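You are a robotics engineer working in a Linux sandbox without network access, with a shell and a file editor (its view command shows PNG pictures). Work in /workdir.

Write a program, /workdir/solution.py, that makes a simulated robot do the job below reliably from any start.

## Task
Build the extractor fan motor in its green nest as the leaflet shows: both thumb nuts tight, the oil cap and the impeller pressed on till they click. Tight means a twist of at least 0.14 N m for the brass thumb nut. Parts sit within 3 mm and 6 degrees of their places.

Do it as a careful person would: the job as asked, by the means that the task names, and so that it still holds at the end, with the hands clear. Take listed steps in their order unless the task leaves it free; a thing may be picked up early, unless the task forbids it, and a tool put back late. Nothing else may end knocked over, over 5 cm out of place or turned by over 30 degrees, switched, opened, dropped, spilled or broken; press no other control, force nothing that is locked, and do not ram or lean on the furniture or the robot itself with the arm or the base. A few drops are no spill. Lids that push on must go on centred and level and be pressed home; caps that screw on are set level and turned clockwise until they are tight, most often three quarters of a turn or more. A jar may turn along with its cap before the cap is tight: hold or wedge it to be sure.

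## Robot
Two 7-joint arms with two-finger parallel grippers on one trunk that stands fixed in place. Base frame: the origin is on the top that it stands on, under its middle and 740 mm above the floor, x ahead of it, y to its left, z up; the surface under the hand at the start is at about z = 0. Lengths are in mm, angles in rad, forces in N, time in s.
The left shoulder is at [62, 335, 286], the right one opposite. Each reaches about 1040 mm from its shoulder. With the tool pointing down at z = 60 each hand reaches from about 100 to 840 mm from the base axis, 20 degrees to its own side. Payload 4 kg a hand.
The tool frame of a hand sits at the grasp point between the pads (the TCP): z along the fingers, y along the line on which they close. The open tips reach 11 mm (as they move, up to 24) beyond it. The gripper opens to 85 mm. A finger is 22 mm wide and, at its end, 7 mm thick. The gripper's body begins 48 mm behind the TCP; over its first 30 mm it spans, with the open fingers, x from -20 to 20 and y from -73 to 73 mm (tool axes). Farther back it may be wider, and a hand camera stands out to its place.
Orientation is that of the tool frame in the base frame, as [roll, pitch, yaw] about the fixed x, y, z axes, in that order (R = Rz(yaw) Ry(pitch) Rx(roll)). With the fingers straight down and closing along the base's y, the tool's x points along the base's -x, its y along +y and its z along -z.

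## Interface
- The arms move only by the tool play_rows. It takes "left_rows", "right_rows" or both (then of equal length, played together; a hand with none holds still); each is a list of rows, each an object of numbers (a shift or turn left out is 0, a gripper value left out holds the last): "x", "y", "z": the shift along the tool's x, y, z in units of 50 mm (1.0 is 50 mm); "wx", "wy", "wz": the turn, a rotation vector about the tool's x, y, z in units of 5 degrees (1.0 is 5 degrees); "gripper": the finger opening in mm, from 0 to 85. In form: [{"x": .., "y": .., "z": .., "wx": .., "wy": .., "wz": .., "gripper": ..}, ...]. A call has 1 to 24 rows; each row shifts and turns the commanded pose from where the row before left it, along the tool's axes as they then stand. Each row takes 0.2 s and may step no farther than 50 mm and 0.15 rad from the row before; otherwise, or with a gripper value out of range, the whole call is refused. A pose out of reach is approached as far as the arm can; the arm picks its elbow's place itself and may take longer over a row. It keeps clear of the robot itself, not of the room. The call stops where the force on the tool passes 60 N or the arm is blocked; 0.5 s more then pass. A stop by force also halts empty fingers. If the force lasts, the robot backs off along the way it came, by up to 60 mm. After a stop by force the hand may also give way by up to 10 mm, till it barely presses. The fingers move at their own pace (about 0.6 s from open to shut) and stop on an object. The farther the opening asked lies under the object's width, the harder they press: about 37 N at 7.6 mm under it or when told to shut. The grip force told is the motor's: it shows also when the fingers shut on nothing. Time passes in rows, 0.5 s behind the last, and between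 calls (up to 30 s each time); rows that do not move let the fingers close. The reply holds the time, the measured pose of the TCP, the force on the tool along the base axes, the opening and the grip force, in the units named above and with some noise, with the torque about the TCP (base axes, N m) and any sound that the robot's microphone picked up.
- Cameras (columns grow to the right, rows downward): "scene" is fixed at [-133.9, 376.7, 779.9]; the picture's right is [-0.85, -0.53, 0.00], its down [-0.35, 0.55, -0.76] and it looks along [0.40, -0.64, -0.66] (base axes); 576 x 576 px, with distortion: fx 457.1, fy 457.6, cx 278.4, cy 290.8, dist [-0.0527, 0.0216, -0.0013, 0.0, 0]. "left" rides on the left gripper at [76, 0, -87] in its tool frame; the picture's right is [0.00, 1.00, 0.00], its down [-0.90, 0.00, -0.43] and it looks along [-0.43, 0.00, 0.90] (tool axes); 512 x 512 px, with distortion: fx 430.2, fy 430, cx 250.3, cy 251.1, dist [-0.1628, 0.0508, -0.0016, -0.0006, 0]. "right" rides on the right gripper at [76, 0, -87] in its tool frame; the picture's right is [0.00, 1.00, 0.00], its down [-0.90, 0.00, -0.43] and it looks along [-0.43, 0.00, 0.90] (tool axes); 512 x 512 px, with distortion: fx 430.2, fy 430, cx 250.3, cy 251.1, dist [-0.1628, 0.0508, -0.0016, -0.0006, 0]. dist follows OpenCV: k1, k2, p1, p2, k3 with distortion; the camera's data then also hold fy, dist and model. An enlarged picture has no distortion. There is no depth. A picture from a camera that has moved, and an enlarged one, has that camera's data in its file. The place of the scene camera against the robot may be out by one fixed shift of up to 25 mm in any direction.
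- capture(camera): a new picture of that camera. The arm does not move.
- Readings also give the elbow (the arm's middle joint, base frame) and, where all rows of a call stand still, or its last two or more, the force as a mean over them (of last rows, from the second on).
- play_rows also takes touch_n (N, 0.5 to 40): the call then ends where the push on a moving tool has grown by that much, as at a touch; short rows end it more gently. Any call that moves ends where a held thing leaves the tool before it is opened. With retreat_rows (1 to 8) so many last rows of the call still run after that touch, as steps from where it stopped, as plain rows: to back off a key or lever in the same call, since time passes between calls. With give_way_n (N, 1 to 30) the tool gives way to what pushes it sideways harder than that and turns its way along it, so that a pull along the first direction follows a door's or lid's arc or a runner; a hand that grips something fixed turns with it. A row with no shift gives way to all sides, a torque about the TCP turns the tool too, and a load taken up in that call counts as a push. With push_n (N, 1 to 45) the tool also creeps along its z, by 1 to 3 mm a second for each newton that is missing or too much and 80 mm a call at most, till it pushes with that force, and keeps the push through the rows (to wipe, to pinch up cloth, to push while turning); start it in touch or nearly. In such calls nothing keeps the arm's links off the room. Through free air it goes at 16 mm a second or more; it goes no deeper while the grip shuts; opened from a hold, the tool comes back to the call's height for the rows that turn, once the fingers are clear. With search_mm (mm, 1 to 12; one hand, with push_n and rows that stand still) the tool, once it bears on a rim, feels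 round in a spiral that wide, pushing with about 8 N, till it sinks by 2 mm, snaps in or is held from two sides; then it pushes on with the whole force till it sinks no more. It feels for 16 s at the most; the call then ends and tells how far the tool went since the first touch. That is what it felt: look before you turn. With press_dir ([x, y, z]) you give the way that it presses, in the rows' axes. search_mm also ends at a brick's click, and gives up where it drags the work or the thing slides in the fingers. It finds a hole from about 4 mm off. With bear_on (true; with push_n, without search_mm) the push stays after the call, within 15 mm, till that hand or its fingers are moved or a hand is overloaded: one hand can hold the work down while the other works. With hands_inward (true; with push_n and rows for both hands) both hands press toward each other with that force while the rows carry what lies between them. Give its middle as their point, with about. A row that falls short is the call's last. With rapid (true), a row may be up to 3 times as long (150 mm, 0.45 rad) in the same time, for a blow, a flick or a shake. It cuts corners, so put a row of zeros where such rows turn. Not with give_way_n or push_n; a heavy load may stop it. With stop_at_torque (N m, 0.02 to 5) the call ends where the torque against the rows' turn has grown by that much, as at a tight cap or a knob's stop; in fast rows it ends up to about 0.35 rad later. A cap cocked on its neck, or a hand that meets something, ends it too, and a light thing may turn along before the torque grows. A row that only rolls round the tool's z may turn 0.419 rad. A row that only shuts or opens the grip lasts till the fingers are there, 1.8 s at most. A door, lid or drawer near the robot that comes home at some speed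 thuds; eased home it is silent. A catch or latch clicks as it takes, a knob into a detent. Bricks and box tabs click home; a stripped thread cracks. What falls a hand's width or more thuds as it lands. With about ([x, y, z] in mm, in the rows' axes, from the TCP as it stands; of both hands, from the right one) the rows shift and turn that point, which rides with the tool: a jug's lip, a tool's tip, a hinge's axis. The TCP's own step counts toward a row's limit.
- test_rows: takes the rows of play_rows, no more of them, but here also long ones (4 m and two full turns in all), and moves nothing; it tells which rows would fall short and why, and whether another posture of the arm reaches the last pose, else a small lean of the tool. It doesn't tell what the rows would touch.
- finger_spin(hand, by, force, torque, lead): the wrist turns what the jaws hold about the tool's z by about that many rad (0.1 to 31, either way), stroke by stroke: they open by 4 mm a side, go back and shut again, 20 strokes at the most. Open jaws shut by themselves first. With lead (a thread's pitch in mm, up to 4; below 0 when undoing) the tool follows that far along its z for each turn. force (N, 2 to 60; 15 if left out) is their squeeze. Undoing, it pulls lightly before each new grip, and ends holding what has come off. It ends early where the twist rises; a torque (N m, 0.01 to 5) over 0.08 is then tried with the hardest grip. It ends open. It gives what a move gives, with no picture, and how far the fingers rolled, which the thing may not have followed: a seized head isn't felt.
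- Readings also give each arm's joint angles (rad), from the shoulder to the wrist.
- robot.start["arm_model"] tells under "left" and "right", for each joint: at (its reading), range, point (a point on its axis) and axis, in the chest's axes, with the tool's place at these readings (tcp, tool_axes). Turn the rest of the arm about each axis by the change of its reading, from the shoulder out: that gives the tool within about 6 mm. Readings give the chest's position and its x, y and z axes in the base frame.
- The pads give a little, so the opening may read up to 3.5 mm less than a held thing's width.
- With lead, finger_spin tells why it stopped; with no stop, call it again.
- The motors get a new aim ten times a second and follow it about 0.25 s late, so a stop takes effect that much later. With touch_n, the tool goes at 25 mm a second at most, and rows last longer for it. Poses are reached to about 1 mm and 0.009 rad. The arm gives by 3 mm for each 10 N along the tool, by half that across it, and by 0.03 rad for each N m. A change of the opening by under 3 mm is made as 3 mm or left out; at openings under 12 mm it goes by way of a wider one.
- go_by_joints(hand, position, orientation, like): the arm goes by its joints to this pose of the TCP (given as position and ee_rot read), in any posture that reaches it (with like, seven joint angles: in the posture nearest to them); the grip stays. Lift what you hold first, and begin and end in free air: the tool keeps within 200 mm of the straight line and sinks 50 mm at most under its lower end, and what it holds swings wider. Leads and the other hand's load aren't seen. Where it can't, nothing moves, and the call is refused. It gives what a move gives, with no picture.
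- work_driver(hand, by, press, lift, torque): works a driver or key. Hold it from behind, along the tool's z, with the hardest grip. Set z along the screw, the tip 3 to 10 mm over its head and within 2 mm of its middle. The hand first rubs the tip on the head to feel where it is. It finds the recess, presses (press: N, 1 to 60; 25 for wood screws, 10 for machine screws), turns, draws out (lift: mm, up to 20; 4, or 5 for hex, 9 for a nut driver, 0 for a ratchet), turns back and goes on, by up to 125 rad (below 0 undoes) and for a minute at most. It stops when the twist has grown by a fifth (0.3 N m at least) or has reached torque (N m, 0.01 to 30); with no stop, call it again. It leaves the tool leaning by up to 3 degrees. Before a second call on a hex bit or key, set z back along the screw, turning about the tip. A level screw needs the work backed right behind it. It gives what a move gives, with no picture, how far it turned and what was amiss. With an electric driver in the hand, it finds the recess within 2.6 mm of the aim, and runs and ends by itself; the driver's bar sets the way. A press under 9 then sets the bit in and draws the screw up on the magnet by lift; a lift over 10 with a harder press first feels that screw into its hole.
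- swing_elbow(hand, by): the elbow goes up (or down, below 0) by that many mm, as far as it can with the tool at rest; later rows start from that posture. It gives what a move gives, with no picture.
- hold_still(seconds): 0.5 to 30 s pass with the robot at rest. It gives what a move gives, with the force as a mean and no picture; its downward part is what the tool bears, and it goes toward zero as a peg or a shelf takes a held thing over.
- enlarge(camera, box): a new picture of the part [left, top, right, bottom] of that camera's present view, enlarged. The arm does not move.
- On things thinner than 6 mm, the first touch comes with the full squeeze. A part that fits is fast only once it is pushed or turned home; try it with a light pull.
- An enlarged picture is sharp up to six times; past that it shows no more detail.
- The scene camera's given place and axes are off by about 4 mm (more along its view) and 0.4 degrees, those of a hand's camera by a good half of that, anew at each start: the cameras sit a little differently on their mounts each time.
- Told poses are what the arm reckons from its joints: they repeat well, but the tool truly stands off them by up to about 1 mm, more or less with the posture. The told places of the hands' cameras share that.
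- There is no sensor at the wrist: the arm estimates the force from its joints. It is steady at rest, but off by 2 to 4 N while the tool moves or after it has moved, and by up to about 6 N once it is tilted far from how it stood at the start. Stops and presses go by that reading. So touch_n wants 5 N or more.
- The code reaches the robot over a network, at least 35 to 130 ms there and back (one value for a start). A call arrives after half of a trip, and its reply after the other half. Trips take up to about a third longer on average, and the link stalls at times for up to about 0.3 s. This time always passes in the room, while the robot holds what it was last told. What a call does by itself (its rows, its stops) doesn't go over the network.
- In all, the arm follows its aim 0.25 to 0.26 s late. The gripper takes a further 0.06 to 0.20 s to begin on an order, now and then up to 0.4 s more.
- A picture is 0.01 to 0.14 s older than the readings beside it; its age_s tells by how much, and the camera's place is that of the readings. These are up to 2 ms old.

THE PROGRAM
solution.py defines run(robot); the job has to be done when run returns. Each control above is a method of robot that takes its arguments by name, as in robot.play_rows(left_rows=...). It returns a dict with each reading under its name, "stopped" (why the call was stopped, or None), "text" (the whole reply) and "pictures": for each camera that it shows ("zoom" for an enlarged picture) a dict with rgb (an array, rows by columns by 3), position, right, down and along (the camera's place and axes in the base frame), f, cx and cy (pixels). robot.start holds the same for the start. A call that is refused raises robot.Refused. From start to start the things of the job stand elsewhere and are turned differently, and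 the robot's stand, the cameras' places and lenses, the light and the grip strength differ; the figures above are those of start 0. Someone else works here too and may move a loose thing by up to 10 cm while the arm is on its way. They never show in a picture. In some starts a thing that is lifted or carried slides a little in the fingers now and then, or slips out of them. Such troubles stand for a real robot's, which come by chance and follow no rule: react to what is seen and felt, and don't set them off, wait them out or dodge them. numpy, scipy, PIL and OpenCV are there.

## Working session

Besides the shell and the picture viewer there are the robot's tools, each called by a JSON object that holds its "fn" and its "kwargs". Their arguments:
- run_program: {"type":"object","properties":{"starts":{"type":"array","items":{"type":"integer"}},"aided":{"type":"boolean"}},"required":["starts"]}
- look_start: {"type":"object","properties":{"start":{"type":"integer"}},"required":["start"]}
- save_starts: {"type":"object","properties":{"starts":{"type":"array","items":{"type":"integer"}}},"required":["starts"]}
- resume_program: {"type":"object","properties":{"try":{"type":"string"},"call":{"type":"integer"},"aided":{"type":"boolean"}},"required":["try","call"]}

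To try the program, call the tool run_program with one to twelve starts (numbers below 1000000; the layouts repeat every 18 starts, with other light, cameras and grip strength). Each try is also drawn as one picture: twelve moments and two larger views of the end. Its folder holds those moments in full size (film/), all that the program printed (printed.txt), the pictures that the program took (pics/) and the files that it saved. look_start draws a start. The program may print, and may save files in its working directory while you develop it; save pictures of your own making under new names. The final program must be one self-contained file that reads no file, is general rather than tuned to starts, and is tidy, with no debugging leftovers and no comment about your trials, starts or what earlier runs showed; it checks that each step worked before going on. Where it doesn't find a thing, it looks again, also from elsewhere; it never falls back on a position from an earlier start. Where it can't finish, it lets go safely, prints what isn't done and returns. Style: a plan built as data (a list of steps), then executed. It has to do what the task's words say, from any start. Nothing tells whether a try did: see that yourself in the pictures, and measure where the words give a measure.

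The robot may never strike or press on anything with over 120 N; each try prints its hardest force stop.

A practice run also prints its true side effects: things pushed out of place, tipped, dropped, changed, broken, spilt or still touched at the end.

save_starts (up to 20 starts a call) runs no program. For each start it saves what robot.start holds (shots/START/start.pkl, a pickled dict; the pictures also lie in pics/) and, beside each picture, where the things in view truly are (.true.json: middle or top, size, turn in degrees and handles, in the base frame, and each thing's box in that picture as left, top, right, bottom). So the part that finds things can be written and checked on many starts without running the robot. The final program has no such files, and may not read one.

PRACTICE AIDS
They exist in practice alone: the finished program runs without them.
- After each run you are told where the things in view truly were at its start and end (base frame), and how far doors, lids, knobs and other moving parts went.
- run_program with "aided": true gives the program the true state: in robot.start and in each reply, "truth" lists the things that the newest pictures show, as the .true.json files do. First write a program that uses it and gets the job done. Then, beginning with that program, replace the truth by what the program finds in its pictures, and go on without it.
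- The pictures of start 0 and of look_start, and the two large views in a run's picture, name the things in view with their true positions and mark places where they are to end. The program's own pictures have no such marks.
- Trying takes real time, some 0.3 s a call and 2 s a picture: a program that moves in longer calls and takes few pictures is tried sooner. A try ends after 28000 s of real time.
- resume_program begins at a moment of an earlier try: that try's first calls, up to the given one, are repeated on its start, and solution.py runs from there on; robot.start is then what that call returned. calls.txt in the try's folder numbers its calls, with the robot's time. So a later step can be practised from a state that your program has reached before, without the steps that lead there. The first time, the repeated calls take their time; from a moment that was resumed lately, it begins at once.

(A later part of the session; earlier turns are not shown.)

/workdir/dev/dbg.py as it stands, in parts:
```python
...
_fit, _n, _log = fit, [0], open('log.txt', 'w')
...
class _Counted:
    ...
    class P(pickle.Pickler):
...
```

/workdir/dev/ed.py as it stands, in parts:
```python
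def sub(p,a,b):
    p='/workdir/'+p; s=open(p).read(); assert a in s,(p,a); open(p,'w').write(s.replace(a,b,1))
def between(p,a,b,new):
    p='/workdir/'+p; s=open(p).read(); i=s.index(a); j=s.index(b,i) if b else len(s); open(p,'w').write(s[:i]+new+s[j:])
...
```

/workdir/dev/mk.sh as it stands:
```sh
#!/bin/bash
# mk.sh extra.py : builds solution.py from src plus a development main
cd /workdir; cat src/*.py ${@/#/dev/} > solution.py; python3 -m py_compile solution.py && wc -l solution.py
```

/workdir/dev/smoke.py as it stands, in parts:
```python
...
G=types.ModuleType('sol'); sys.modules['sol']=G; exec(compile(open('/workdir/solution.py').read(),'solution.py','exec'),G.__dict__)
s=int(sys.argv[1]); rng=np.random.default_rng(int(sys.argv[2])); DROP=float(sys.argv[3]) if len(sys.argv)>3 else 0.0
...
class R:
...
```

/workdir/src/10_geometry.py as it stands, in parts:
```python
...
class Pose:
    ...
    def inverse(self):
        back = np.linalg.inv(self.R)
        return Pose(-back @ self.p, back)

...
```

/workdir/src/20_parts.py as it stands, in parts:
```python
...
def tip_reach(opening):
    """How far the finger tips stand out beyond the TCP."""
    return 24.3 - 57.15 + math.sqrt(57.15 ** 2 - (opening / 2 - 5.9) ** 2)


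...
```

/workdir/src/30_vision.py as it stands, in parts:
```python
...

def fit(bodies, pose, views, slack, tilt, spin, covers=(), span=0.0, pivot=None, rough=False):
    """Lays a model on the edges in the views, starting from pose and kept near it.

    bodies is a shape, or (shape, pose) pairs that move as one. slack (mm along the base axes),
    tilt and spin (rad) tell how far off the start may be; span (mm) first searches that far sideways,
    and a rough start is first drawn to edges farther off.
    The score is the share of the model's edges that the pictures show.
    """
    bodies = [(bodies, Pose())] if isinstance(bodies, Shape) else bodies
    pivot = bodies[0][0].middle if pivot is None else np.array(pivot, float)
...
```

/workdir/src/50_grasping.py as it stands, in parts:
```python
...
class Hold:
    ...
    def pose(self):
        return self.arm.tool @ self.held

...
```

```bash
cd /workdir && sed -n 1,270p src/60_building.py
```

```text
# ---------------------------------------------------------------- the plan

@dataclass
class Step:
    """A part goes to place (mm) on the part of the step named by onto, and slides for the last entry mm of its way.

    finish is 'set', 'screw' or 'press'; lean is how far the hand may lean from the part's axis.
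    """
    name: str
    kind: Kind
    onto: str
    place: tuple
    entry: float
    finish: str = 'set'
    lean: float = 0.0
    on_shaft: bool = False
    short: float = 3.0


PLAN = [
    Step('studded bracket', BRACKET, 'nest', (0, 0, 10), 8, lean=0.35),
    Step('lower bush', BUSH, 'studded bracket', (0, 0, 3), 9, lean=0.35),
    Step('stator core', CORE, 'studded bracket', (0, 0, 26), 45.5, lean=0.35),
    Step('field coil', COIL, 'stator core', (0, 35, -7), 14, lean=0.35),
    Step('rotor', ROTOR, 'lower bush', (0, 0, 3), 36, lean=0.97),
    Step('spacer', SPACER, 'rotor', (0, 0, 39), 56, on_shaft=True),
    Step('bridge bracket', BRIDGE, 'studded bracket', (0, 0, 42), 45, lean=0.35, on_shaft=True),
    Step('first thumb nut', NUT, 'studded bracket', (STUD_X, 0, 61), 10, 'screw', short=7.3),
    Step('second thumb nut', NUT, 'studded bracket', (-STUD_X, 0, 61), 10, 'screw', short=7.3),
    Step('upper bush', BUSH, 'bridge bracket', (0, 0, 18), 41, on_shaft=True),
    Step('felt ring', FELT, 'upper bush', (0, 0, 17), 24, on_shaft=True),
    Step('oil cap', CAP, 'bridge bracket', (0, 0, 27), 32, 'press', on_shaft=True, short=5),
    Step('impeller', IMPELLER, 'rotor', (0, 0, 83), 12, 'press', on_shaft=True, short=5),
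]

LOOKOUTS = [(-1.15, 225, 390), (-0.85, 470, 345), (-0.3, 470, 345), (-0.3, 225, 390),
            (0.3, 470, 345), (0.85, 470, 345), (0.5, 225, 390), (1.15, 225, 390)]
PARKED = {'left': (-0.2, 250, 390), 'right': (-1.1, 300, 350)}
LOOK_GAP, NEAR, ATTEMPTS = 24.0, 45.0, 8
PITCH, STROKE, TWIST = 0.8, 4.5, 0.2


# ---------------------------------------------------------------- doing it

class Builder:
    def __init__(self, robot):
        self.arms = [Arm(robot, 'right'), Arm(robot, 'left')]
        self.bench = Bench([(0, 0, 72)] + [(*arm.shoulder[:2], 52) for arm in self.arms])
        self.placed = {}
        self.active, self.hold, self.lost_at = None, None, None

    # ---- moving about

    def park(self, arm):
        self.active = None
        self.travel(arm, arm.tool_at(*PARKED[arm.side]), least=350)
        self.active = None

    def travel(self, arm, goal, opening=None, least=0.0):
        """Takes the hand to the goal over what stands on the way; with a part in it slowly, and no higher than need be."""
        if self.active not in (None, arm):
            self.park(self.active)
        self.active, stride = arm, 24.0 if self.hold else 48.0
        blocks = BODY + finger_blocks(*sorted([arm.width, opening or arm.width]))
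        if self.hold:
            cloud = self.hold.held(self.hold.kind.shape.cloud)
            blocks.append(np.column_stack([cloud.min(0), cloud.max(0)]).ravel())
        points = np.vstack([self.bench.heaps] + [thing.cloud for thing in self.bench.things])

        def clear_height(tool):
            tool = tool.raised(12 + self.bench.tallest_near(tool.p) - lowest(tool, blocks))
            while clearance(tool, blocks, points) < 10 and tool.p[2] < 400:
                tool = tool.raised(8)
            return max(tool.p[2], least)

        route = arm.route(goal, stride)
        level = np.array([tool.p for tool in route])
        needed = np.array([clear_height(tool) for tool in route])
        needed[-1] = max(needed[-1], goal.p[2])
        apart = np.linalg.norm((level[:, None] - level)[..., :2], axis=2)
        heights = (needed - np.maximum(apart - stride, 0)).max(1)
        heights[0] = max(heights[0], level[0, 2])
        if not self.hold:
            heights = np.maximum(heights, level[:, 2])
        heights = np.minimum(heights, [arm.ceiling(tool) for tool in route])
        arm.go(*[tool.raised(height - tool.p[2]) for tool, height in zip(route, heights)][::2], goal,
               opening=opening, stride=stride)
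        arm.raise_elbow()

    # ---- looking around

    def look_from(self, arm, lookouts):
        views = []
        for lookout in lookouts:
            self.travel(arm, arm.tool_at(*lookout), OPEN)
            views += [arm.picture(box) for box in ([0, 5, 300, 305], [212, 5, 512, 305])]
        return views

    def prepare(self):
        self.park(self.arms[1])
        for arm in self.arms:
            arm.calibrate()
        self.bench.update(self.look_from(self.arms[0], LOOKOUTS))
        if self.bench.nest is None:
            raise Trouble('the nest is not to be seen')
        self.placed['nest'] = self.bench.nest

    def lookouts_round(self, point, *offsets):
        """An arm and its lookouts at some (sideways, outward) offsets from a point, with the camera turned alike."""
        arm = min(self.arms, key=lambda arm: max(520, np.linalg.norm(point - arm.shoulder * (1, 1, 0))))
        x, y, _ = point - arm.shoulder
        bearing, lookouts = math.atan2(y, x), []
        for sideways, outward in offsets:
            distance = np.clip(math.hypot(x, y) + outward, 225, 500)
            aside = np.clip(arm.outward * (bearing + sideways / distance), -1.25, 1.5) * arm.outward
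            lookouts.append((aside, distance, 390 if distance < 300 else 345, 0, 0, bearing - aside))
        return arm, lookouts

    def inspect(self, kind, point):
        """Looks closely, from three sides, for a thing of that kind near a point; tells whether it is found."""
        arm, lookouts = self.lookouts_round(point, (-110, -40), (0, 90), (110, -40))
        corners = point + np.array(list(itertools.product((-1, 1), (-1, 1), (0, 0.5)))) * (NEAR + kind.size / 4)
        views = []
        for lookout in lookouts:
            self.travel(arm, arm.tool_at(*lookout), OPEN)
            views.append(arm.look_at(corners, 0))
        if self.bench.nest.views_of(views, 0.4):
            self.refit(self.bench.fixed, views, (2, 2, 1), 0.003, 0.01, span=4)
        return self.bench.identify(kind, views, point, NEAR)

    def settle_doubts(self, kind):
        for thing in [thing for thing in self.bench.loose if thing.kind is kind and thing.doubtful]:
            self.bench.loose.remove(thing)
            self.inspect(kind, thing.middle)

    def search(self, kind, near):
        """Looks for a missing thing: round where it was last, over the whole table, and then closely, place by place."""
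        bench, tried = self.bench, []

        def found_at(places):
            self.settle_doubts(kind)
            for place in places:
                if bench.missing(kind) and all(np.abs(place - other)[:2].max() > 0.6 * NEAR for other in tried):
                    tried.append(place)
                    self.inspect(kind, place)
            return not bench.missing(kind)

        bench.update(self.look_from(*self.lookouts_round(near, (-60, 45), (60, 45))))
        if found_at(bench.changes(near)[:3] + [near * (1, 1, 0)]):
            return
        bench.update(self.look_from(self.arms[0], LOOKOUTS))
        grid = [bench.nest.pose(1.7 * NEAR * np.array([i + 0.5, j, 0])) for i in range(-4, 4) for j in range(-3, 3)]
        found_at(bench.changes(near)[:6] + sorted(grid, key=lambda place: np.linalg.norm(place - near))[:14])

    def locate(self, kind):
        """The loose things of a kind, the one nearest to the nest first; they are looked for if none is known."""
        def known():
            return [thing for thing in self.bench.loose if thing.kind is kind]

        last = [thing.middle for thing in known()] + [self.bench.nest.middle]
        self.settle_doubts(kind)
        if not known():
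            self.search(kind, last[0])
        if not known():
            raise Trouble(f'no {kind.name} is to be seen')
        return sorted(known(), key=lambda thing: np.linalg.norm(thing.middle - self.bench.nest.middle))

    # ---- picking up

    def lose_sight(self, thing, why):
        self.bench.loose.remove(thing)
        self.lost_at = thing.middle
        raise Trouble(why)

    def see_closely(self, arm, thing):
        """The thing's pose from near by."""
        view = arm.look_at(thing.cloud, 30)
        shape, covers = thing.kind.shape, [other.body for other in self.bench.things if other is not thing]
        resting = fit(shape, thing.pose, [view], (4, 4, 1.0), 0.002, 0.1, covers, span=8)
        leaning = fit(shape, resting.pose, [view], (2, 2, 1.5), 0.15, 0.1, covers)
        seen = leaning if leaning.score > resting.score + 0.06 else resting
        if seen.score < (0.35 if Thing(thing.kind, seen.pose).has_its_colour([view]) else 0.5):
            self.lose_sight(thing, f'the {thing.kind.name} is no longer where it was')
        return seen.pose

    def pick(self, thing, hold):
        arm, tool = hold.arm, hold.tool_for(thing.pose)
        rise = max(50.0, thing.cloud[:, 2].max() - lowest(tool, finger_blocks(hold.opening, hold.opening)) + 20)
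        self.travel(arm, tool.shifted(-rise * tool.R[:, 2]), hold.opening)
        thing.pose = self.see_closely(arm, thing)
        tool = hold.tool_for(thing.pose)
        above = tool.shifted(-(rise - 10) * tool.R[:, 2])
        arm.go(above)
        arm.follow([tool], stride=5.0, touch_n=9)
        if np.linalg.norm(arm.tool.p - tool.p) > 2.5:
            arm.follow([above], stride=12.0)
            self.lose_sight(thing, f'the fingers met something on their way to the {thing.kind.name}')
        arm.set_fingers(hold.grip.shut)
        if not hold.as_planned:
            arm.set_fingers(hold.opening)
            arm.follow([above], stride=12.0)
            self.lose_sight(thing, f'the fingers did not close on the {thing.kind.name} as they should')
        self.bench.loose.remove(thing)
        self.hold, hold.tilt_at_pick = hold, thing.pose.tilt
        arm.go(arm.aim.raised(25), stride=12.0)
        self.check_grip()

    def check_grip(self):
        if not self.hold.as_planned:
            raise Trouble(f'the fingers no longer hold the {self.hold.kind.name} as they should')

    def see_held(self):
        """Finds how the thing really sits between the fingers; it may have slid or swung there."""
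        hold, arm = self.hold, self.hold.arm
        self.check_grip()
        cloud = hold.pose(hold.kind.shape.cloud)
        view = arm.look_at(np.vstack([cloud, cloud - 6 * UP]), 16)
        seen = fit([hold.squashed], hold.pose, [view], 1.5, 0.02, 0.02, span=4)
        if seen.score < 0.5 or np.linalg.norm(seen.pose.p - hold.pose.p) > 2.5:
            slid = best(fit([hold.squashed], pose, [view], 2.5, 0.06, 0.06, span=5) for pose in hold.slid_poses())
            seen = slid if slid.score > seen.score + 0.03 else seen
        if seen.score < 0.33:
            raise Trouble(f'the {hold.kind.name} is not to be seen between the fingers')
        hold.held = arm.tool.inverse() @ seen.pose

    def let_go(self):
        arm = self.active
        if self.hold:
            arm.set_fingers(max(arm.width, self.hold.grip.width) + 4)
            self.hold = None
        arm.go(arm.tool.raised(65), stride=20.0)

    def lay_down(self, pose):
        """Sets the held thing down by touch; where it can't be seen in the fingers, by touch alone."""
        hold, arm = self.hold, self.hold.arm
        self.travel(arm, hold.tool_for(pose.raised(30)))
        with suppress(Trouble):
            self.see_held()
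            arm.go(hold.tool_for(pose.raised(6)))
        if not hold.on_something:
            raise Trouble(f'the {hold.kind.name} has left the fingers')
        arm.follow([hold.tool_for(pose.raised(-1.2))], stride=2.0, touch_n=7)
        self.bench.loose.append(Thing(hold.kind, pose, doubtful=max(hold.tilt_at_pick, pose.tilt) > 0.3))
        self.let_go()

    def drag(self, thing):
        """Draws a thing that the fingers can't get round away from its neighbours."""
        way = way_to_drag(thing, self.arms, self.bench)
        if way is None:
            raise Trouble(f'the hands cannot get at the {thing.kind.name}')
        arm, tool, shift = way
        self.travel(arm, tool.raised(45), TIP_GAP)
        before, thing.pose = thing.middle, self.see_closely(arm, thing)
        tool = tool.shifted(thing.middle - before)
        arm.go(tool.raised(8))
        thing.doubtful = True
        arm.follow([tool.raised(-4)], stride=2.0, touch_n=6)
        arm.follow([arm.aim.shifted(shift)], stride=3.0, push_n=7)
        thing.pose = thing.pose.shifted(0.75 * shift)
        arm.go(arm.tool.raised(40), stride=12.0)

    def fetch(self, step):
        """Picks the step's part up so that it can go to its seat, by way of the table if need be; gives the seat."""
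        def direct(thing):
            return way_to_seat(thing, self.seat(step), step.lean, self.arms, self.bench)

        for _ in range(6):
            things = self.locate(step.kind)
```

```bash
cd /workdir && sed -n 271,520p src/60_building.py
```

```text
            for thing in things:
                if way := direct(thing):
                    self.pick(thing, way[0])
                    return way[1]
            for moves, thing in itertools.product((1, 2, 3), things):
                if way := way_round(thing, direct, moves, self.arms, self.bench):
                    self.pick(thing, way[0])
                    self.lay_down(way[1])
                    break
            else:
                self.drag(things[0])
        raise Trouble(f'the {step.kind.name} will not lie so that it can be taken')

    # ---- building in

    def seat(self, step):
        base = self.placed[step.onto]
        return standing(*base.pose(step.place), (base if base.kind.folds else self.bench.nest).pose.yaw)

    def held_covers(self):
        return [(self.hold.kind.shape, self.hold.pose)] if self.hold else []

    def refit(self, things, views, slack, tilt, spin, span=0.0, pivot=None, covers=()):
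        """Moves some things as one to where the views show them; gives the score."""
        first = things[0].pose
        covers = [*covers, *self.held_covers(), *(other.body for other in self.bench.fixed if other not in things)]
        seen = fit([(thing.kind.shape, first.inverse() @ thing.pose) for thing in things], first, views,
                   slack, tilt, spin, covers, span, pivot)
        if seen.score > 0.25:
            for thing in things:
                thing.pose = seen.pose @ first.inverse() @ thing.pose
        return seen.score

    def see_assembly(self, arm, covers=()):
        """Corrects where the nest and all in it stand, as this arm reckons from where it is now."""
        bench = self.bench
        view = arm.look_at(np.vstack([thing.cloud for thing in bench.fixed]))
        if self.refit(bench.fixed, [view], (2, 2, 1), 0.003, 0.01, span=4, covers=covers) <= 0.25:
            raise Trouble('the nest is not clearly to be seen')
        if bench.built:
            view = arm.look_at(np.vstack([thing.cloud for thing in bench.built]))
            self.refit(bench.built, [view], (0.5, 0.5, 0.05), 0.002, 0.01, covers=covers)

    def see_shaft(self, arm):
        """Where the shaft's top end stands: the rotor may lean in its bush."""
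        rotor = self.placed['rotor']
        tip = Thing(SHAFT_END, rotor.pose.raised(0))
        view = arm.look_at(tip.cloud, 20)
        seen = fit(SHAFT_END.shape, rotor.pose, [view], (2, 2, 0.05), 0.01, 0.01, self.held_covers(), span=4)
        return (seen.pose if seen.score > 0.4 else rotor.pose)((0, 0, SHAFT_TOP))

    def insert(self, step, seat):
        """Takes the held part over its seat, lines it up by sight and lets it down by touch."""
        hold, arm = self.hold, self.hold.arm
        turned = standing(0, 0, 0, (self.seat(step).inverse() @ seat).yaw)
        self.travel(arm, hold.tool_for(seat.raised(step.entry + LOOK_GAP)))
        arm.heard = ''
        for _ in range(3):
            for gaps in ([9], [6.5, 4.5, 2.5]):
                self.see_held()
                if hold.lean > step.lean + 0.3 or hold.room(seat, self.bench.obstacles(seat.p), hold.grip.width + 3) < 0:
                    raise Trouble(f'the {step.name} has shifted too far in the fingers')
                self.see_assembly(arm)
                seat = self.seat(step) @ turned
                if len(gaps) == 1:
                    aside = (self.see_shaft(arm) - seat.p) * (1, 1, 0) if step.on_shaft else 0
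                mouth = seat.raised(step.entry).shifted(aside)
                for gap in gaps:
                    arm.go(hold.tool_for(mouth.raised(gap)), stride=12.0)
            log('   hover', hold.pose.p - mouth.p)
            path = [mouth.raised(-4), seat.raised(step.entry - 9)] if step.on_shaft else []
            if self.slide_down(seat, [pose for pose in path if pose.p[2] > seat.p[2]], step.short):
                return hold.pose
            arm.go(arm.aim.raised(step.entry + LOOK_GAP - (hold.pose.p[2] - seat.p[2])), stride=10.0)
        raise Trouble(f'the {step.name} does not go into its place')

    def slide_down(self, seat, path, short):
        """Lowers the part along the path till it is at most short of the seat; on a rim it feels for the hole."""
        hold, arm = self.hold, self.hold.arm

        def gap():
            self.check_grip()
            log('   gap', hold.pose.p - seat.p, arm.force)
            return hold.pose.p[2] - seat.p[2]

        for _ in range(4):
            ahead = [pose for pose in path if pose.p[2] < hold.pose.p[2] - 1] + [seat.raised(-4)]
            arm.follow([hold.tool_for(pose) for pose in ahead], stride=2.5, touch_n=7)
            met = gap()
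            for options in ({}, {'search_mm': 3}):
                if gap() > max(short, met - 2):
                    arm.push(10, **options)
            if not short < gap() < met - 2:
                return gap() <= short and np.linalg.norm((hold.pose.p - seat.p)[:2]) < 4
            arm.follow([arm.aim.raised(1.5)])
        return False

    def screw(self, step, nut):
        """Runs the nut down in light strokes, with the hand on the stud's axis, and then tightens it."""
        arm, width, seat = self.active, step.kind.grips[0].width, self.seat(step)
        arm.set_fingers(width + 7)
        self.hold, spin = None, arm.posture(arm.tool)[5]
        arm.go(arm.upright([*nut.p[:2], seat.p[2] + 10.5 + tip_reach(width)], spin), stride=12.0)
        arm.roll(spin - STROKE / 2)
        for _ in range(math.ceil(2 * math.pi * (nut.p[2] - seat.p[2]) / PITCH / STROKE)):
            arm.roll(STROKE, width - 3)
            if arm.width < width - 2:
                raise Trouble('the nut is no longer between the fingers')
            arm.roll(-STROKE, width + 6)
        for _ in range(4):
            reply = arm.call('finger_spin', by=6.0, force=15.0, torque=TWIST, lead=PITCH)
            log('   spin', reply['stopped'], [l for l in reply['text'].splitlines() if 'roll' in l])
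            if 'twist' in (reply['stopped'] or ''):
                return
        raise Trouble('the nut does not come tight')

    def press(self, step, pose):
        """Pushes the part home till it clicks: in the grip at first, then with the finger tips on its top."""
        def clicked():
            return 'snap' in arm.heard or 'click' in arm.heard

        arm, seat = self.active, self.seat(step)
        if self.hold and not clicked():
            arm.push(16, rows=10)
            log('   press', self.hold.pose.p - seat.p, arm.force, arm.heard)
        if not clicked():
            height = seat.p[2] + step.short + step.kind.shape.high[2] + tip_reach(TIP_GAP) + 4
            top = arm.upright([*pose.p[:2], height], arm.posture(arm.tool)[5])
            if self.hold:
                self.let_go()
            arm.set_fingers(TIP_GAP)
            arm.go(top)
            arm.follow([top.raised(-step.short - 6)], stride=2.5, touch_n=7)
        for force in (22, 30, 40):
            if not clicked():
                arm.push(force, rows=10)
                log('   press', force, round(arm.tool.p[2] - tip_reach(TIP_GAP) - seat.p[2] - step.kind.shape.high[2], 2), arm.force, arm.heard)
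        if not clicked():
            raise Trouble('it does not click')

    def confirm(self, step, pose):
        """Checks by sight that the part sits in its place, and takes it for built in."""
        arm, seat = self.active, self.seat(step)
        turned = standing(0, 0, 0, step.kind.folds and (seat.inverse() @ pose).yaw)
        thing = Thing(step.kind, seat @ turned)
        self.see_assembly(arm, [thing.body])
        thing.pose = self.seat(step) @ turned
        views = [arm.look_at(thing.cloud, 20)]
        score = self.refit([thing], views, (0.6, 0.6, 1.0), 0.02, 0.02, span=3)
        off = min((self.seat(step).inverse() @ like for like in like_poses(step.kind, thing.pose)), key=lambda off: abs(off.yaw))
        log('   confirm', step.name, round(score, 2), off.p, np.degrees(turn_of(off.R)))
        if score < 0.4 or np.linalg.norm(off.p) > 2.5 or off.tilt > 0.08 or step.kind.folds and abs(off.yaw) > 0.09:
            raise Trouble(f'the {step.name} does not sit in its place')
        thing.pose = self.seat(step) @ standing(*off.p[:2], 0, off.yaw)
        self.refit([thing], views, (0.5, 0.5, 0.02), 0.001, 0.01)
        self.bench.built.append(thing)
        self.placed[step.name] = thing

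    # ---- setting things right

    def free_hand(self):
        """Takes the hand up and lays aside what it still holds."""
        arm, hold = self.active, self.hold
        arm.refresh()
        if hold and not hold.on_something:
            self.lost_at, self.hold = hold.pose.p, None
        if not self.hold:
            arm.set_fingers(arm.width + 4)
        arm.go(arm.tool.raised(np.clip(190 - arm.tool.p[2], 2, 25 if hold and self.clear_of_nest(arm) else 150)), stride=12.0)
        if self.hold:
            with suppress(Trouble):
                self.see_held()
            way = next(ways_to_lay(Thing(hold.kind, hold.pose), [hold], self.bench, hold.kind.rests), None)
            if way is None:
                raise Trouble(f'there is no place to lay the {hold.kind.name} down')
            self.lay_down(way[1])

    def clear_of_nest(self, arm):
        return np.linalg.norm((arm.tool.p - self.bench.nest.middle)[:2]) > 110

    def find_in_place(self, step):
        """The part's pose if it is on its way down to its seat, or there; else None."""
        arm, seat, shape = self.arms[0], self.seat(step), step.kind.shape
        self.travel(arm, arm.upright(seat.p + UP * (step.entry + shape.high[2] + 55)), OPEN)
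        self.see_assembly(arm)
        seat = self.seat(step)
        view = arm.look_at(np.vstack([seat(shape.cloud), seat.raised(step.entry)(shape.cloud)]), 16)
        covers = [thing.body for thing in self.bench.fixed]
        seen = best(fit(shape, seat.raised(height), [view], (0.5, 0.5, 2), 0.02, 0.02, covers)
                    for height in np.arange(0, step.entry, 2.5))
        log('   in place', round(seen.score, 2), seen.pose.p - seat.p)
        return seen.pose if seen.score > 0.45 and seen.pose.p[2] > seat.p[2] - 2.5 else None

    def recover(self, step):
        """Frees the hand after a mishap and looks for the part; gives its pose if it is in its place."""
        self.free_hand()
        near, self.lost_at = self.seat(step).p if self.lost_at is None else self.lost_at, None
        if self.bench.missing(step.kind) and np.linalg.norm((near - self.seat(step).p)[:2]) < 25:
            if pose := self.find_in_place(step):
                if pose.p[2] - self.seat(step).p[2] < step.short:
                    return pose
                self.bench.loose.append(Thing(step.kind, pose))
        if self.bench.missing(step.kind):
            self.search(step.kind, near)
        return None

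    # ---- the steps

    def carry_out(self, step):
        for attempt in range(ATTEMPTS):
            try:
                pose = attempt and self.recover(step) or self.insert(step, self.fetch(step))
                if step.finish != 'set':
                    getattr(self, step.finish)(step, pose)
                self.let_go()
                self.confirm(step, pose)
                return
            except Trouble as trouble:
                print(f'{step.name}: {trouble}')
        raise Trouble(f'the {step.name} could not be built in')

    def stand_down(self):
        """Leaves the hands empty and clear of the work."""
        for _ in range(3):
            with suppress(Trouble):
                if self.hold:
                    self.free_hand()
                if self.active:
                    self.park(self.active)
                return


def run(robot):
    builder = Builder(robot)
    try:
        builder.prepare()
        for step in PLAN:
            builder.carry_out(step)
    except Trouble as trouble:
        print(f'Stopped: {trouble}.')
    builder.stand_down()
    undone = [step.name for step in PLAN if step.name not in builder.placed]
    print(f'Not built in: {", ".join(undone)}.' if undone else 'The motor is built.')
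```

```bash
cd /workdir && cat dev/dbg.py dev/full.py dev/drops.py dev/smoke.py dev/smoke_more.py dev/ev.sh dev/ed.py
```

```text
# ---- development hooks
import pickle, time, sys
np.set_printoptions(precision=2, suppress=True, linewidth=200)
_fit, _n, _log = fit, [0], open('log.txt', 'w')
_last = ['']
def log(*a):
    line = ' '.join(map(str, a))
    if line != _last[0]: _log.write(line + '\n'); _log.flush()
    _last[0] = line
def keep(name, view, **more):
    pickle.dump(dict(rgb=view.rgb, p=view.camera.p, R=view.camera.R, f=view.f, c=view.centre, **more), open(name+'.pkl','wb'))
def fit(bodies, pose, views, slack, tilt, spin, covers=(), span=0.0, pivot=None):
    r = _fit(bodies, pose, views, slack, tilt, spin, covers, span, pivot)
    who = sys._getframe(1).f_code.co_name
    if who == '<genexpr>' or who == '<listcomp>': who = sys._getframe(3).f_code.co_name
    if who == 'refit': who = sys._getframe(2).f_code.co_name
    if who not in ('check', 'calibrate', 'best', 'identify'):
        _n[0] += 1
        B = [(bodies, Pose())] if isinstance(bodies, Shape) else bodies
        name = next((k.name for k in KINDS if k.shape is B[0][0]), 'shaft end') + (f'+{len(B)-1}' if len(B) > 1 else '')
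        log(f'  fit{_n[0]:03d} {who} {name} score {r.score:.2f} moved', r.pose(B[0][0].middle) - pose(B[0][0].middle), 'turned', np.degrees(turn_of(r.pose.R @ pose.R.T)), 'at', r.pose.p)
        v = views[0]
        im = cv2.resize((255*(v.rgb[:, :, ::-1]/255.)**.8).astype(np.uint8), None, fx=1.5, fy=1.5, interpolation=cv2.INTER_CUBIC)
        pts, _ = v.visible([(s, r.pose @ p) for s, p in B], covers)
        for u in (v.project(pts)+.5)*1.5-.5:
            i, j = int(round(u[0])), int(round(u[1])); im[j:j+2, i:i+2] = (255, 0, 255)
        cv2.imwrite(f'fit{_n[0]:03d}.jpg', im)
        names = [next((k.name for k in KINDS if k.shape is s), None) for s, _ in B]
        tool = v.covers[0][1] if v.covers else Pose()
        keep(f'fit{_n[0]:03d}', v, tool=(tool.p, tool.R), w=_w[0], start=(pose.p, pose.R), end=(r.pose.p, r.pose.R), bodies=[(n, p.p, p.R) for n, (_, p) in zip(names, B)],
             covers=[(next((k.name for k in KINDS if k.shape is s), None), p.p, p.R) for s, p in covers])
    return r
_w, _read, _t = [85.], Arm.read, {}
def read(self, reply):
    _read(self, reply); _w[0] = self.width
    if reply.get('stopped'): log(f'  t={reply["t"]:.1f}', reply['stopped'].split(';')[0][11:90])
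    for line in reply['text'].splitlines():
        if 'sound' in line or 'heard' in line: log(f'  t={reply["t"]:.1f}', line)
    return reply
Arm.read = read
def traced(cls, name):
    f = getattr(cls, name)
    def g(self, *a, **k):
        t = time.time()
        what = [getattr(x, 'name', None) or getattr(getattr(x, 'kind', None), 'name', '') for x in a]
        more = ''
        for x in a:
            if isinstance(x, Hold): more += f' {x.arm.side} lean {math.degrees(x.lean):.0f} w {x.grip.width} open {x.opening}'
            if isinstance(x, np.ndarray): more += f' {x.round()}'
            if isinstance(x, Thing): more += f' at {x.middle.round()} tilt {math.degrees(x.pose.tilt):.0f}'
        log(f'{name} {what[0] if what else ""}{more} [{t-_t0:.0f}s]')
        return f(self, *a, **k)
    setattr(cls, name, g)
_t0 = time.time()
for _name in ('pick', 'lay_down', 'insert', 'search', 'inspect', 'drag', 'prepare', 'recover', 'screw', 'press', 'confirm'):
    if hasattr(Builder, _name): traced(Builder, _name)
_update, _u = Bench.update, [0]
def update(self, views):
    _u[0] += 1
    for k, v in enumerate(views): keep(f'sv{k}' if _u[0] == 1 else f'look{_u[0]}_{k}', v)
    before = list(self.things)
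    _update(self, views)
    log('  update: new', [(t.kind.name, t.middle.round().tolist(), round(math.degrees(t.pose.tilt))) for t in self.things if t not in before] if _u[0] > 1 else '', 'gone', [t.kind.name for t in before if t not in self.things], 'missing', [k.name for k in KINDS if self.missing(k)])
Bench.update = update

_identify, _i = Bench.identify, [0]
def identify(self, kind, views, centre, reach):
    _i[0] += 1; t = time.time()
    true = [(x['centre'], x['tilt'], x['yaw']) for x in _truth.get('now', []) if kind.name.split()[-1] in x['name'] and 'block' not in x['name'] and np.linalg.norm((x['centre'] - centre)[:2]) < 110]
    for k, v in enumerate(views): keep(f'id{_i[0]:02d}_{k}', v, kind=kind.name, centre=centre, true=true, things=[(x.kind.name, x.pose.p, x.pose.R, x in self.fixed) for x in self.things])
    r = _identify(self, kind, views, centre, reach)
    top = sorted(LOGGING, key=lambda s: -s.evidence)[:2]
    log(f'  id{_i[0]:02d} {r}', [(s.pose(kind.shape.middle).round().tolist(), round(math.degrees(s.pose.tilt)), round(s.score, 2)) for s in top], 'true', true, f'{time.time()-t:.0f}s')
    return r
Bench.identify = identify
_truth = {}
def _named():
    g = globals(); out = {}
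    for k in KINDS:
        out[('kind', k.name)] = k
        for i, x in enumerate(k.grips): out[('grip', k.name, i)] = x
    for s in PLAN: out[('step', s.name)] = s
    for n, c in g.items():
        if isinstance(c, type) and c.__module__ == Pose.__module__: out[('class', n)] = c
    return out
class _Counted:
    def __init__(self, robot, n=0): self._r, self._n = robot, n
    def __getattr__(self, name):
        f = getattr(self._r, name)
        if not callable(f) or isinstance(f, type): return f
        def g(*a, **k):
            r = f(*a, **k); self._n += 1; return r
        return g
def checkpoint(b, note=''):
    robot = b.arms[0].robot; ids = {id(v): k for k, v in _named().items()}; ids[id(robot)] = ('robot',)
    class P(pickle.Pickler):
        def persistent_id(self, o): return ids.get(id(o))
    ground, b.bench.ground = b.bench.ground, None
    with open(f'state{robot._n}.pkl', 'wb') as f: P(f).dump(b)
    b.bench.ground = ground
    log(f'#### checkpoint {robot._n} {note}')
def restore(robot, path):
    robot = _Counted(robot, int(path.split('state')[-1][:-4])); names = _named(); names[('robot',)] = robot
    class U(pickle.Unpickler):
        def persistent_load(self, k): return names[k]
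    b = U(open(path, 'rb')).load(); b.bench.ground = Bench([]).ground; _u[0] = 1
    return b

# ---- development main
LAST = 13
_carry = Builder.carry_out
def carry_out(self, step):
    checkpoint(self, step.name); _carry(self, step)
Builder.carry_out = carry_out
_print = print
def print(*a):
    log('!!', *a)
    if str(a[0]).startswith(('Stopped', 'Not')): _print(str(a[0])[:90])
_send = Arm.send
def send(self, control, **k):
    r = _send(self, control, **k)
    if control == 'enlarge':
        _truth['now'] = r.get('truth') or []
        for t in _truth['now']: _truth.setdefault('all', []).append(t)
    if control == 'play_rows' and r[self.side + '_gripper_force'] > _truth.get('grip', 0) + 3 and r[self.side + '_grip_width'] > 8:
        _truth['grip'] = r[self.side + '_gripper_force']; log('   grip force', _truth['grip'])
    return r
Arm.send = send
_recover = Builder.recover
def recover(self, step):
    checkpoint(self, 'recover ' + step.name); log('   hand at', self.active.tool.p)
    _truth['all'] = []
    try: return _recover(self, step)
    finally:
        seen = {(t['name'], *t['centre'], t['tilt']) for t in _truth['all'] if step.kind.name.split()[-1] in t['name'] and 'block' not in t['name']}
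        if seen: log('   truth', seen)
Builder.recover = recover
_run = run
def run(robot):
    del PLAN[LAST:]
    try: _run(_Counted(robot))
    except Exception:
        import traceback; log(traceback.format_exc()); _print('CRASH')

# ---- forced drops
_D = {'rate': 0.6, 'armed': False, 'done': set()}
_insert, _play = Builder.insert, Arm.play
def insert(self, step, seat):
    rng = _D.setdefault('rng', np.random.default_rng(int(self.arms[0].lens.rgb.sum())))
    _D['armed'] = step.name not in _D['done'] and rng.random() < _D['rate'] and self.hold
    _D['done'].add(step.name)
    return _insert(self, step, seat)
def play(self, rows, **options):
    hold, rng = _D['armed'], _D.get('rng')
    if not hold or options: return _play(self, rows, **options)
    _D['armed'] = False
    k = min(max(0, len(rows) - 3), int(rng.random() * 1.15 * len(rows)))
    rows = [dict(r) for r in rows[:k + 3]]; rows[max(0, k - 1)]['gripper'] = min(85.0, hold.grip.width + 8)
    _play(self, rows)
    r = _play(self, [{'gripper': float(hold.grip.shut)}])
    log('   forced drop', k, len(rows))
    return {**r, 'stopped': 'forced drop'}
Builder.insert, Arm.play = insert, play
"""Runs solution.py against a kinematic mock whose vision is faked: catches Python errors in the logic. smoke.py LAYOUT SEED [DROP]"""
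import sys,os,runpy,types
sys.path.insert(0,'/workdir/dev'); import lib
from lib import np,Rotation,turn,load,math
os.makedirs('/workdir/tmp/smoke',exist_ok=True); os.chdir('/workdir/tmp/smoke')
G=types.ModuleType('sol'); sys.modules['sol']=G; exec(compile(open('/workdir/solution.py').read(),'solution.py','exec'),G.__dict__)
s=int(sys.argv[1]); rng=np.random.default_rng(int(sys.argv[2])); DROP=float(sys.argv[3]) if len(sys.argv)>3 else 0.0
T=lib.true_builder(s).bench; K={k.name:k for k in G.KINDS}; B=[None]; world=[G.Thing(K[t.kind.name],G.Pose(t.pose.p,t.pose.R)) for t in T.loose]
class R:
    class Refused(Exception): pass
    def __init__(r):
        r.start=load(f'/workdir/shots/{s%18}/start.pkl'); r.s={k:v for k,v in r.start.items() if k not in('pictures','arm_model')}; r.held=None; r.s['text']=''
    def tool(r,h): return G.Pose(r.s[h+'_position'],Rotation.from_euler('xyz',r.s[h+'_ee_rot']).as_matrix())
    def play_rows(r,left_rows=None,right_rows=None,**o):
        h,rows=('left',left_rows) if left_rows else ('right',right_rows); P=r.tool(h); out={'stopped':None}; assert 1<=len(rows)<=24
        for w in rows:
            d=np.array([w.get(k,0) for k in 'xyz'])*50; q=np.radians([5*w.get(k,0) for k in('wx','wy','wz')]); assert np.linalg.norm(d)<=50.01 and np.linalg.norm(q)<(.419 if not q[:2].any() and not d.any() else .15)
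            P=P@G.Pose(d,turn(q))
            if r.held: r.held[0].pose=P@r.held[1]
            if 'gripper' in w:
                g=w['gripper']; r.held=None; r.s[h+'_grip_width']=g
                for t in world:
                    for gr in t.kind.grips:
                        if np.linalg.norm(P.inverse()(t.pose(gr.point))-[0,0,G.tip_reach(gr.width)-gr.bite])<9 and g<gr.width-1 and (gr.across is None or abs(P.R[:,1]@t.pose.R@gr.across)>.9): r.held=(t,P.inverse()@t.pose); r.s[h+'_grip_width']=gr.width-.3; r.g=g
            if r.held and not o and np.linalg.norm(d)>1 and rng.random()<DROP:
                t=r.held[0]; t.pose=G.standing(*(t.middle[:2] if np.linalg.norm((t.middle-T.nest.middle)[:2])>110 else B[0].bench.free_spots(t.middle,None)[0][:2]),0,rng.uniform(0,6))@t.kind.resting(rng.choice([0,*t.kind.falls])*(t.kind is not G.IMPELLER)); r.held=None; r.s[h+'_grip_width']=r.g; out['stopped']='            the held thing left'; break
        if 'touch_n' in o and r.held: P=P.raised(3 if r.held[0].pose.p[2]>5 else 1); r.held[0].pose=P@r.held[1]
        if o.get('push_n',0)>(15 if rng.random()<.5 else 20): out['heard']='snap'
        r.s[h+'_position']=list(P.p); r.s[h+'_ee_rot']=list(Rotation.from_matrix(P.R).as_euler('xyz'))
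        if B[0]: a=[a for a in B[0].arms if a.side==h][0]; j=list(r.s[h+'_joint angles']); j[2]=0; j[6]=-a.outward*a.posture(P)[5]; r.s[h+'_joint angles']=j
        return {**r.s,**out}
    def enlarge(r,camera,box):
        c=r.tool(camera)@lib.CAM0; return {'pictures':{'zoom':dict(rgb=np.zeros((512,512,3),np.uint8),position=c.p,right=c.R[:,0],down=c.R[:,1],along=c.R[:,2],f=430,cx=256,cy=256)}}
    def hold_still(r,seconds): return dict(r.s)
    def swing_elbow(r,hand,by): return dict(r.s)
    def finger_spin(r,hand,**k): return {**r.s,'stopped':'            the twist rose'}
def fit(bodies,pose,views,*a,**k):
    shape=bodies if isinstance(bodies,G.Shape) else bodies[0][0]
    if shape in(G.NEST.shape,G.SHAFT_END.shape) or not any(shape is k.shape for k in G.KINDS) or not isinstance(bodies,G.Shape) and len(bodies)>1: return G.Fit(pose,.8)
    near=[t for t in world if t.kind.shape is shape and np.linalg.norm(t.middle-pose(shape.middle))<10]
    return G.Fit(pose,.8 if near else .1)
def update(self,views):
    self.nest=self.nest or G.Thing(G.NEST,G.Pose(T.nest.pose.p,T.nest.pose.R)); self.open,self.heaps,self.used=T.open,T.heaps,T.used
    self.loose=[G.Thing(t.kind,t.pose) for t in world if t.middle[2]<12 or np.linalg.norm((t.middle-T.nest.middle)[:2])>60]
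G.fit=fit; G.Bench.update=update; G.Thing.has_its_colour=lambda *a:True; G.Arm.calibrate=lambda s:None
init=G.Builder.__init__
def __init__(self,robot): init(self,robot); B[0]=self
G.Builder.__init__=__init__
if 'checkpoint' in G.__dict__: G.checkpoint=lambda *a:None
if 'LAST' in G.__dict__: G.LAST=13
if os.path.exists('/workdir/dev/smoke_more.py'): exec(open('/workdir/dev/smoke_more.py').read())
G.run(R())
if os.path.exists('log.txt'): os.system('grep -A14 "Traceback" log.txt | tail -14; grep "!!" log.txt | cut -c1-110 | tail -8')
def identify(self,kind,views,centre,reach):
    for t in world:
        if t.kind is kind and np.abs(t.middle-centre)[:2].max()<reach and t.middle[2]<40 and not any(np.linalg.norm(o.middle-t.middle)<8 for o in self.things): self.loose.append(G.Thing(kind,t.pose)); return True
    return False
G.Bench.identify=identify; G.Bench.changes=lambda s,n:[n+50]
#!/bin/bash
# ev.sh RUN : the events of each start of a run
for d in /workdir/runs/$1_start*; do echo "== ${d##*_}: $(grep 'grip force' $d/log.txt | tail -1) $(grep -o '\[[0-9]*s\]' $d/log.txt | tail -1)"; grep -E '^!!|truth|hand at|in place|update: new \[|Error|heard: [^s]' $d/log.txt | uniq | cut -c1-${2:-170} | awk '!s[$0]++'; done
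def sub(p,a,b):
    p='/workdir/'+p; s=open(p).read(); assert a in s,(p,a); open(p,'w').write(s.replace(a,b,1))
def between(p,a,b,new):
    p='/workdir/'+p; s=open(p).read(); i=s.index(a); j=s.index(b,i) if b else len(s); open(p,'w').write(s[:i]+new+s[j:])
GEO,PARTS,VIS,FIND,ARM,GRASP,BUILD=['src/'+n+'.py' for n in('10_geometry','20_parts','30_vision','35_finding','40_arm','50_grasping','60_building')]
```

```bash
cd /workdir/dev && cat > x.py <<'EOF'
from ed import *
sub('dev/dbg.py',"span=0.0, pivot=None):\n    r = _fit(bodies, pose, views, slack, tilt, spin, covers, span, pivot)","span=0.0, pivot=None, rough=False):\n    r = _fit(bodies, pose, views, slack, tilt, spin, covers, span, pivot, rough)")
sub('dev/smoke.py',"rng.choice([0,*t.kind.falls])","rng.choice(t.kind.rests)")
between('dev/smoke.py',"                for t in world:\n                    for gr in t.kind.grips:","            if r.held and not o and","""                c=[(np.linalg.norm(P.inverse()(t.pose(gr.point))-[0,0,G.tip_reach(gr.width)-gr.bite])+abs(g-gr.shut),t,gr) for t in world for gr in t.kind.grips if g<gr.width-1 and (abs(P.R[:,1]@t.pose.R[:,2])<.4 if gr.across is None else abs(P.R[:,1]@t.pose.R@gr.across)>.9)]
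                c=min(c,key=lambda x:x[0],default=(99,))
                if c[0]<14: _,t,gr=c; r.held=(t,P.inverse()@t.pose); r.s[h+'_grip_width']=gr.width-.3; r.g=g
""")
EOF
python3 x.py && cd .. && dev/mk.sh dbg.py full.py && export OMP_NUM_THREADS=1 && (time python3 dev/smoke.py 16 2 0.01) 2>&1 | tail -20
```

```text
2089 solution.py
Still running in the background as job /tmp/bash_jobs.1000/ee07780a2afb (pid 5697).
```

```bash
cd /workdir && cat tmp/smoke/log.txt | grep -v fit | cut -c1-160 | tail -30; top -b -n1 | head -12
```

```text
pick shaft spacer at [226. -78.   5.] tilt 0 right lean 0 w 12 open 24 [8s]
insert spacer [8s]
   hover [0.  0.  2.5]
   gap [0. 0. 2.] [0.0, 0.0, 0.0]
confirm spacer [9s]
   confirm spacer 0.8 [0. 0. 0.] [0. 0. 0.]
pick bridge bracket at [ 292. -421.   14.] tilt 0 right lean 0 w 23.6 open 35.6 [9s]
insert bridge bracket [10s]
   hover [0.  0.  2.5]
   gap [ 0.  0. -1.] [0.0, 0.0, 0.0]
confirm bridge bracket [10s]
   confirm bridge bracket 0.8 [0. 0. 0.] [ 0.  0. -0.]
pick thumb nut at [ 439. -380.   10.] tilt 0 right lean 0 w 20 open 26 [11s]
insert first thumb nut [11s]
   hover [0.  0.  2.5]
   gap [ 0.  0. -1.] [0.0, 0.0, 0.0]
screw first thumb nut [11s]
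  t=0.0  the twist rose
   spin             the twist rose []
confirm first thumb nut [11s]
   confirm first thumb nut 0.8 [0. 0. 0.] [0. 0. 0.]
pick thumb nut at [ 307. -518.   10.] tilt 0 right lean 0 w 20 open 32 [12s]
insert second thumb nut [12s]
   hover [0.  0.  2.5]
   gap [ 0.  0. -1.] [0.0, 0.0, 0.0]
screw second thumb nut [13s]
  t=0.0  the twist rose
   spin             the twist rose []
confirm second thumb nut [13s]
   confirm second thumb nut 0.8 [0. 0. 0.] [0. 0. 0.]
top - 00:36:46 up  3:50,  0 users,  load average: 1.31, 1.05, 0.76
Tasks: 85 total, 2 running, 83 sleep, 0 d-sleep, 0 stopped, 0 zombie
%Cpu(s): 48.8 us,  0.0 sy,  0.0 ni, 48.8 id,  0.0 wa,  0.0 hi,  0.0 si,  2.4 st 
MiB Mem :   3984.7 total,   2786.0 free,    471.2 used,    963.7 buff/cache     
MiB Swap:      0.0 total,      0.0 free,      0.0 used.   3513.5 avail Mem 

  PID USER      PR  NI    VIRT    RES    SHR S  %CPU  %MEM     TIME+ COMMAND
 5707 agent     20   0  422780 120692  48288 R  93.7   3.0  10:22.40 python3.13
 1244 root      20   0       0      0      0 I   4.9   0.0   0:30.00 kdamond.0
    1 root      10 -10   66584  13984   9996 S   0.0   0.3   0:44.27 process_a+
    2 root      20   0       0      0      0 S   0.0   0.0   0:00.00 kthreadd
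    3 root      20   0       0      0      0 S   0.0   0.0   0:00.00 pool_work+
```

```bash
cd /workdir && kill -INT 5707; sleep 2; cat /tmp/bash_jobs.1000/ee07780a2afb/stdout | tail -30; grep -v fit tmp/smoke/log.txt | head -40 | cut -c1-140
```

```text
2089 solution.py
  File "solution.py", line 1699, in direct
    return way_to_seat(thing, self.seat(step), step.lean, self.arms, self.bench)
  File "solution.py", line 1365, in way_to_seat
    for cost, hold in ways_to_pick(thing, arms, bench, most_lean):
                      ~~~~~~~~~~~~^^^^^^^^^^^^^^^^^^^^^^^^^^^^^^^
  File "solution.py", line 1340, in ways_to_pick
    room = hold.room(thing.pose, points, hold.opening)
  File "solution.py", line 1296, in room
    return min(clearance(tool, fingers, points), clearance(tool, BODY, points) - 4)
               ~~~~~~~~~^^^^^^^^^^^^^^^^^^^^^^^
  File "solution.py", line 1233, in clearance
    gap = np.maximum(low - local, local - high).max(1).min(initial=gap)
          ~~~~~~~~~~~~~~~~~~~~~~~~~~~~~~~~~~~~~~~~~^^^
    return umr_maximum(a, axis, None, out, keepdims, initial, where)
KeyboardInterrupt

real	10m30.389s
user	10m28.570s
sys	0m0.118s
prepare  [0s]
pick studded bracket at [ 302. -135.   36.] tilt 0 right lean 0 w 17.9 open 29.9 [1s]
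insert studded bracket [1s]
   hover [0.  0.  2.5]
   gap [ 0.  0. -1.] [0.0, 0.0, 0.0]
confirm studded bracket [1s]
   confirm studded bracket 0.8 [0. 0. 0.] [0. 0. 0.]
pick bronze bush at [ 484. -199.    8.] tilt 0 right lean 0 w 17.9 open 29.9 [2s]
insert lower bush [2s]
   hover [0.  0.  2.5]
   gap [ 0.  0. -1.] [0.0, 0.0, 0.0]
confirm lower bush [2s]
   confirm lower bush 0.8 [0. 0. 0.] [0. 0. 0.]
pick stator core at [ 171. -276.    8.] tilt 0 right lean 35 w 40 open 52 [3s]
lay_down  [3s]
  t=0.0  the held thing left
!! stator core: the right arm was stopped:             the held thing left
   hand at [ 159.64 -269.33   70.42]
recover stator core [3s]
search stator core [ 159. -273.   44.] [3s]
pick stator core at [ 183. -273.    8.] tilt 0 right lean 26 w 78 open 85.0 [3s]
  t=0.0  the held thing left
!! stator core: the right arm was stopped:             the held thing left
   hand at [ 178.31 -274.11   27.14]
recover stator core [3s]
search stator core [ 171. -276.    8.] [3s]
pick stator core at [ 173. -265.    8.] tilt 0 left lean 18 w 78 open 85.0 [4s]
insert stator core [4s]
   hover [0.  0.  2.5]
   gap [ 0.  0. -1.] [0.0, 0.0, 0.0]
confirm stator core [4s]
   confirm stator core 0.8 [0. 0. 0.] [ 0.  0. -0.]
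pick field coil at [ 297. -270.   17.] tilt 0 right lean 10 w 40.1 open 52.1 [5s]
lay_down  [6s]
pick field coil at [ 300. -160.   17.] tilt 0 right lean 0 w 40.1 open 52.1 [6s]
insert field coil [6s]
   hover [0.  0.  2.5]
   gap [ 0.  0. -1.] [0.0, 0.0, 0.0]
confirm field coil [6s]
   confirm field coil 0.8 [0. 0. 0.] [ 0.  0. -0.]
```

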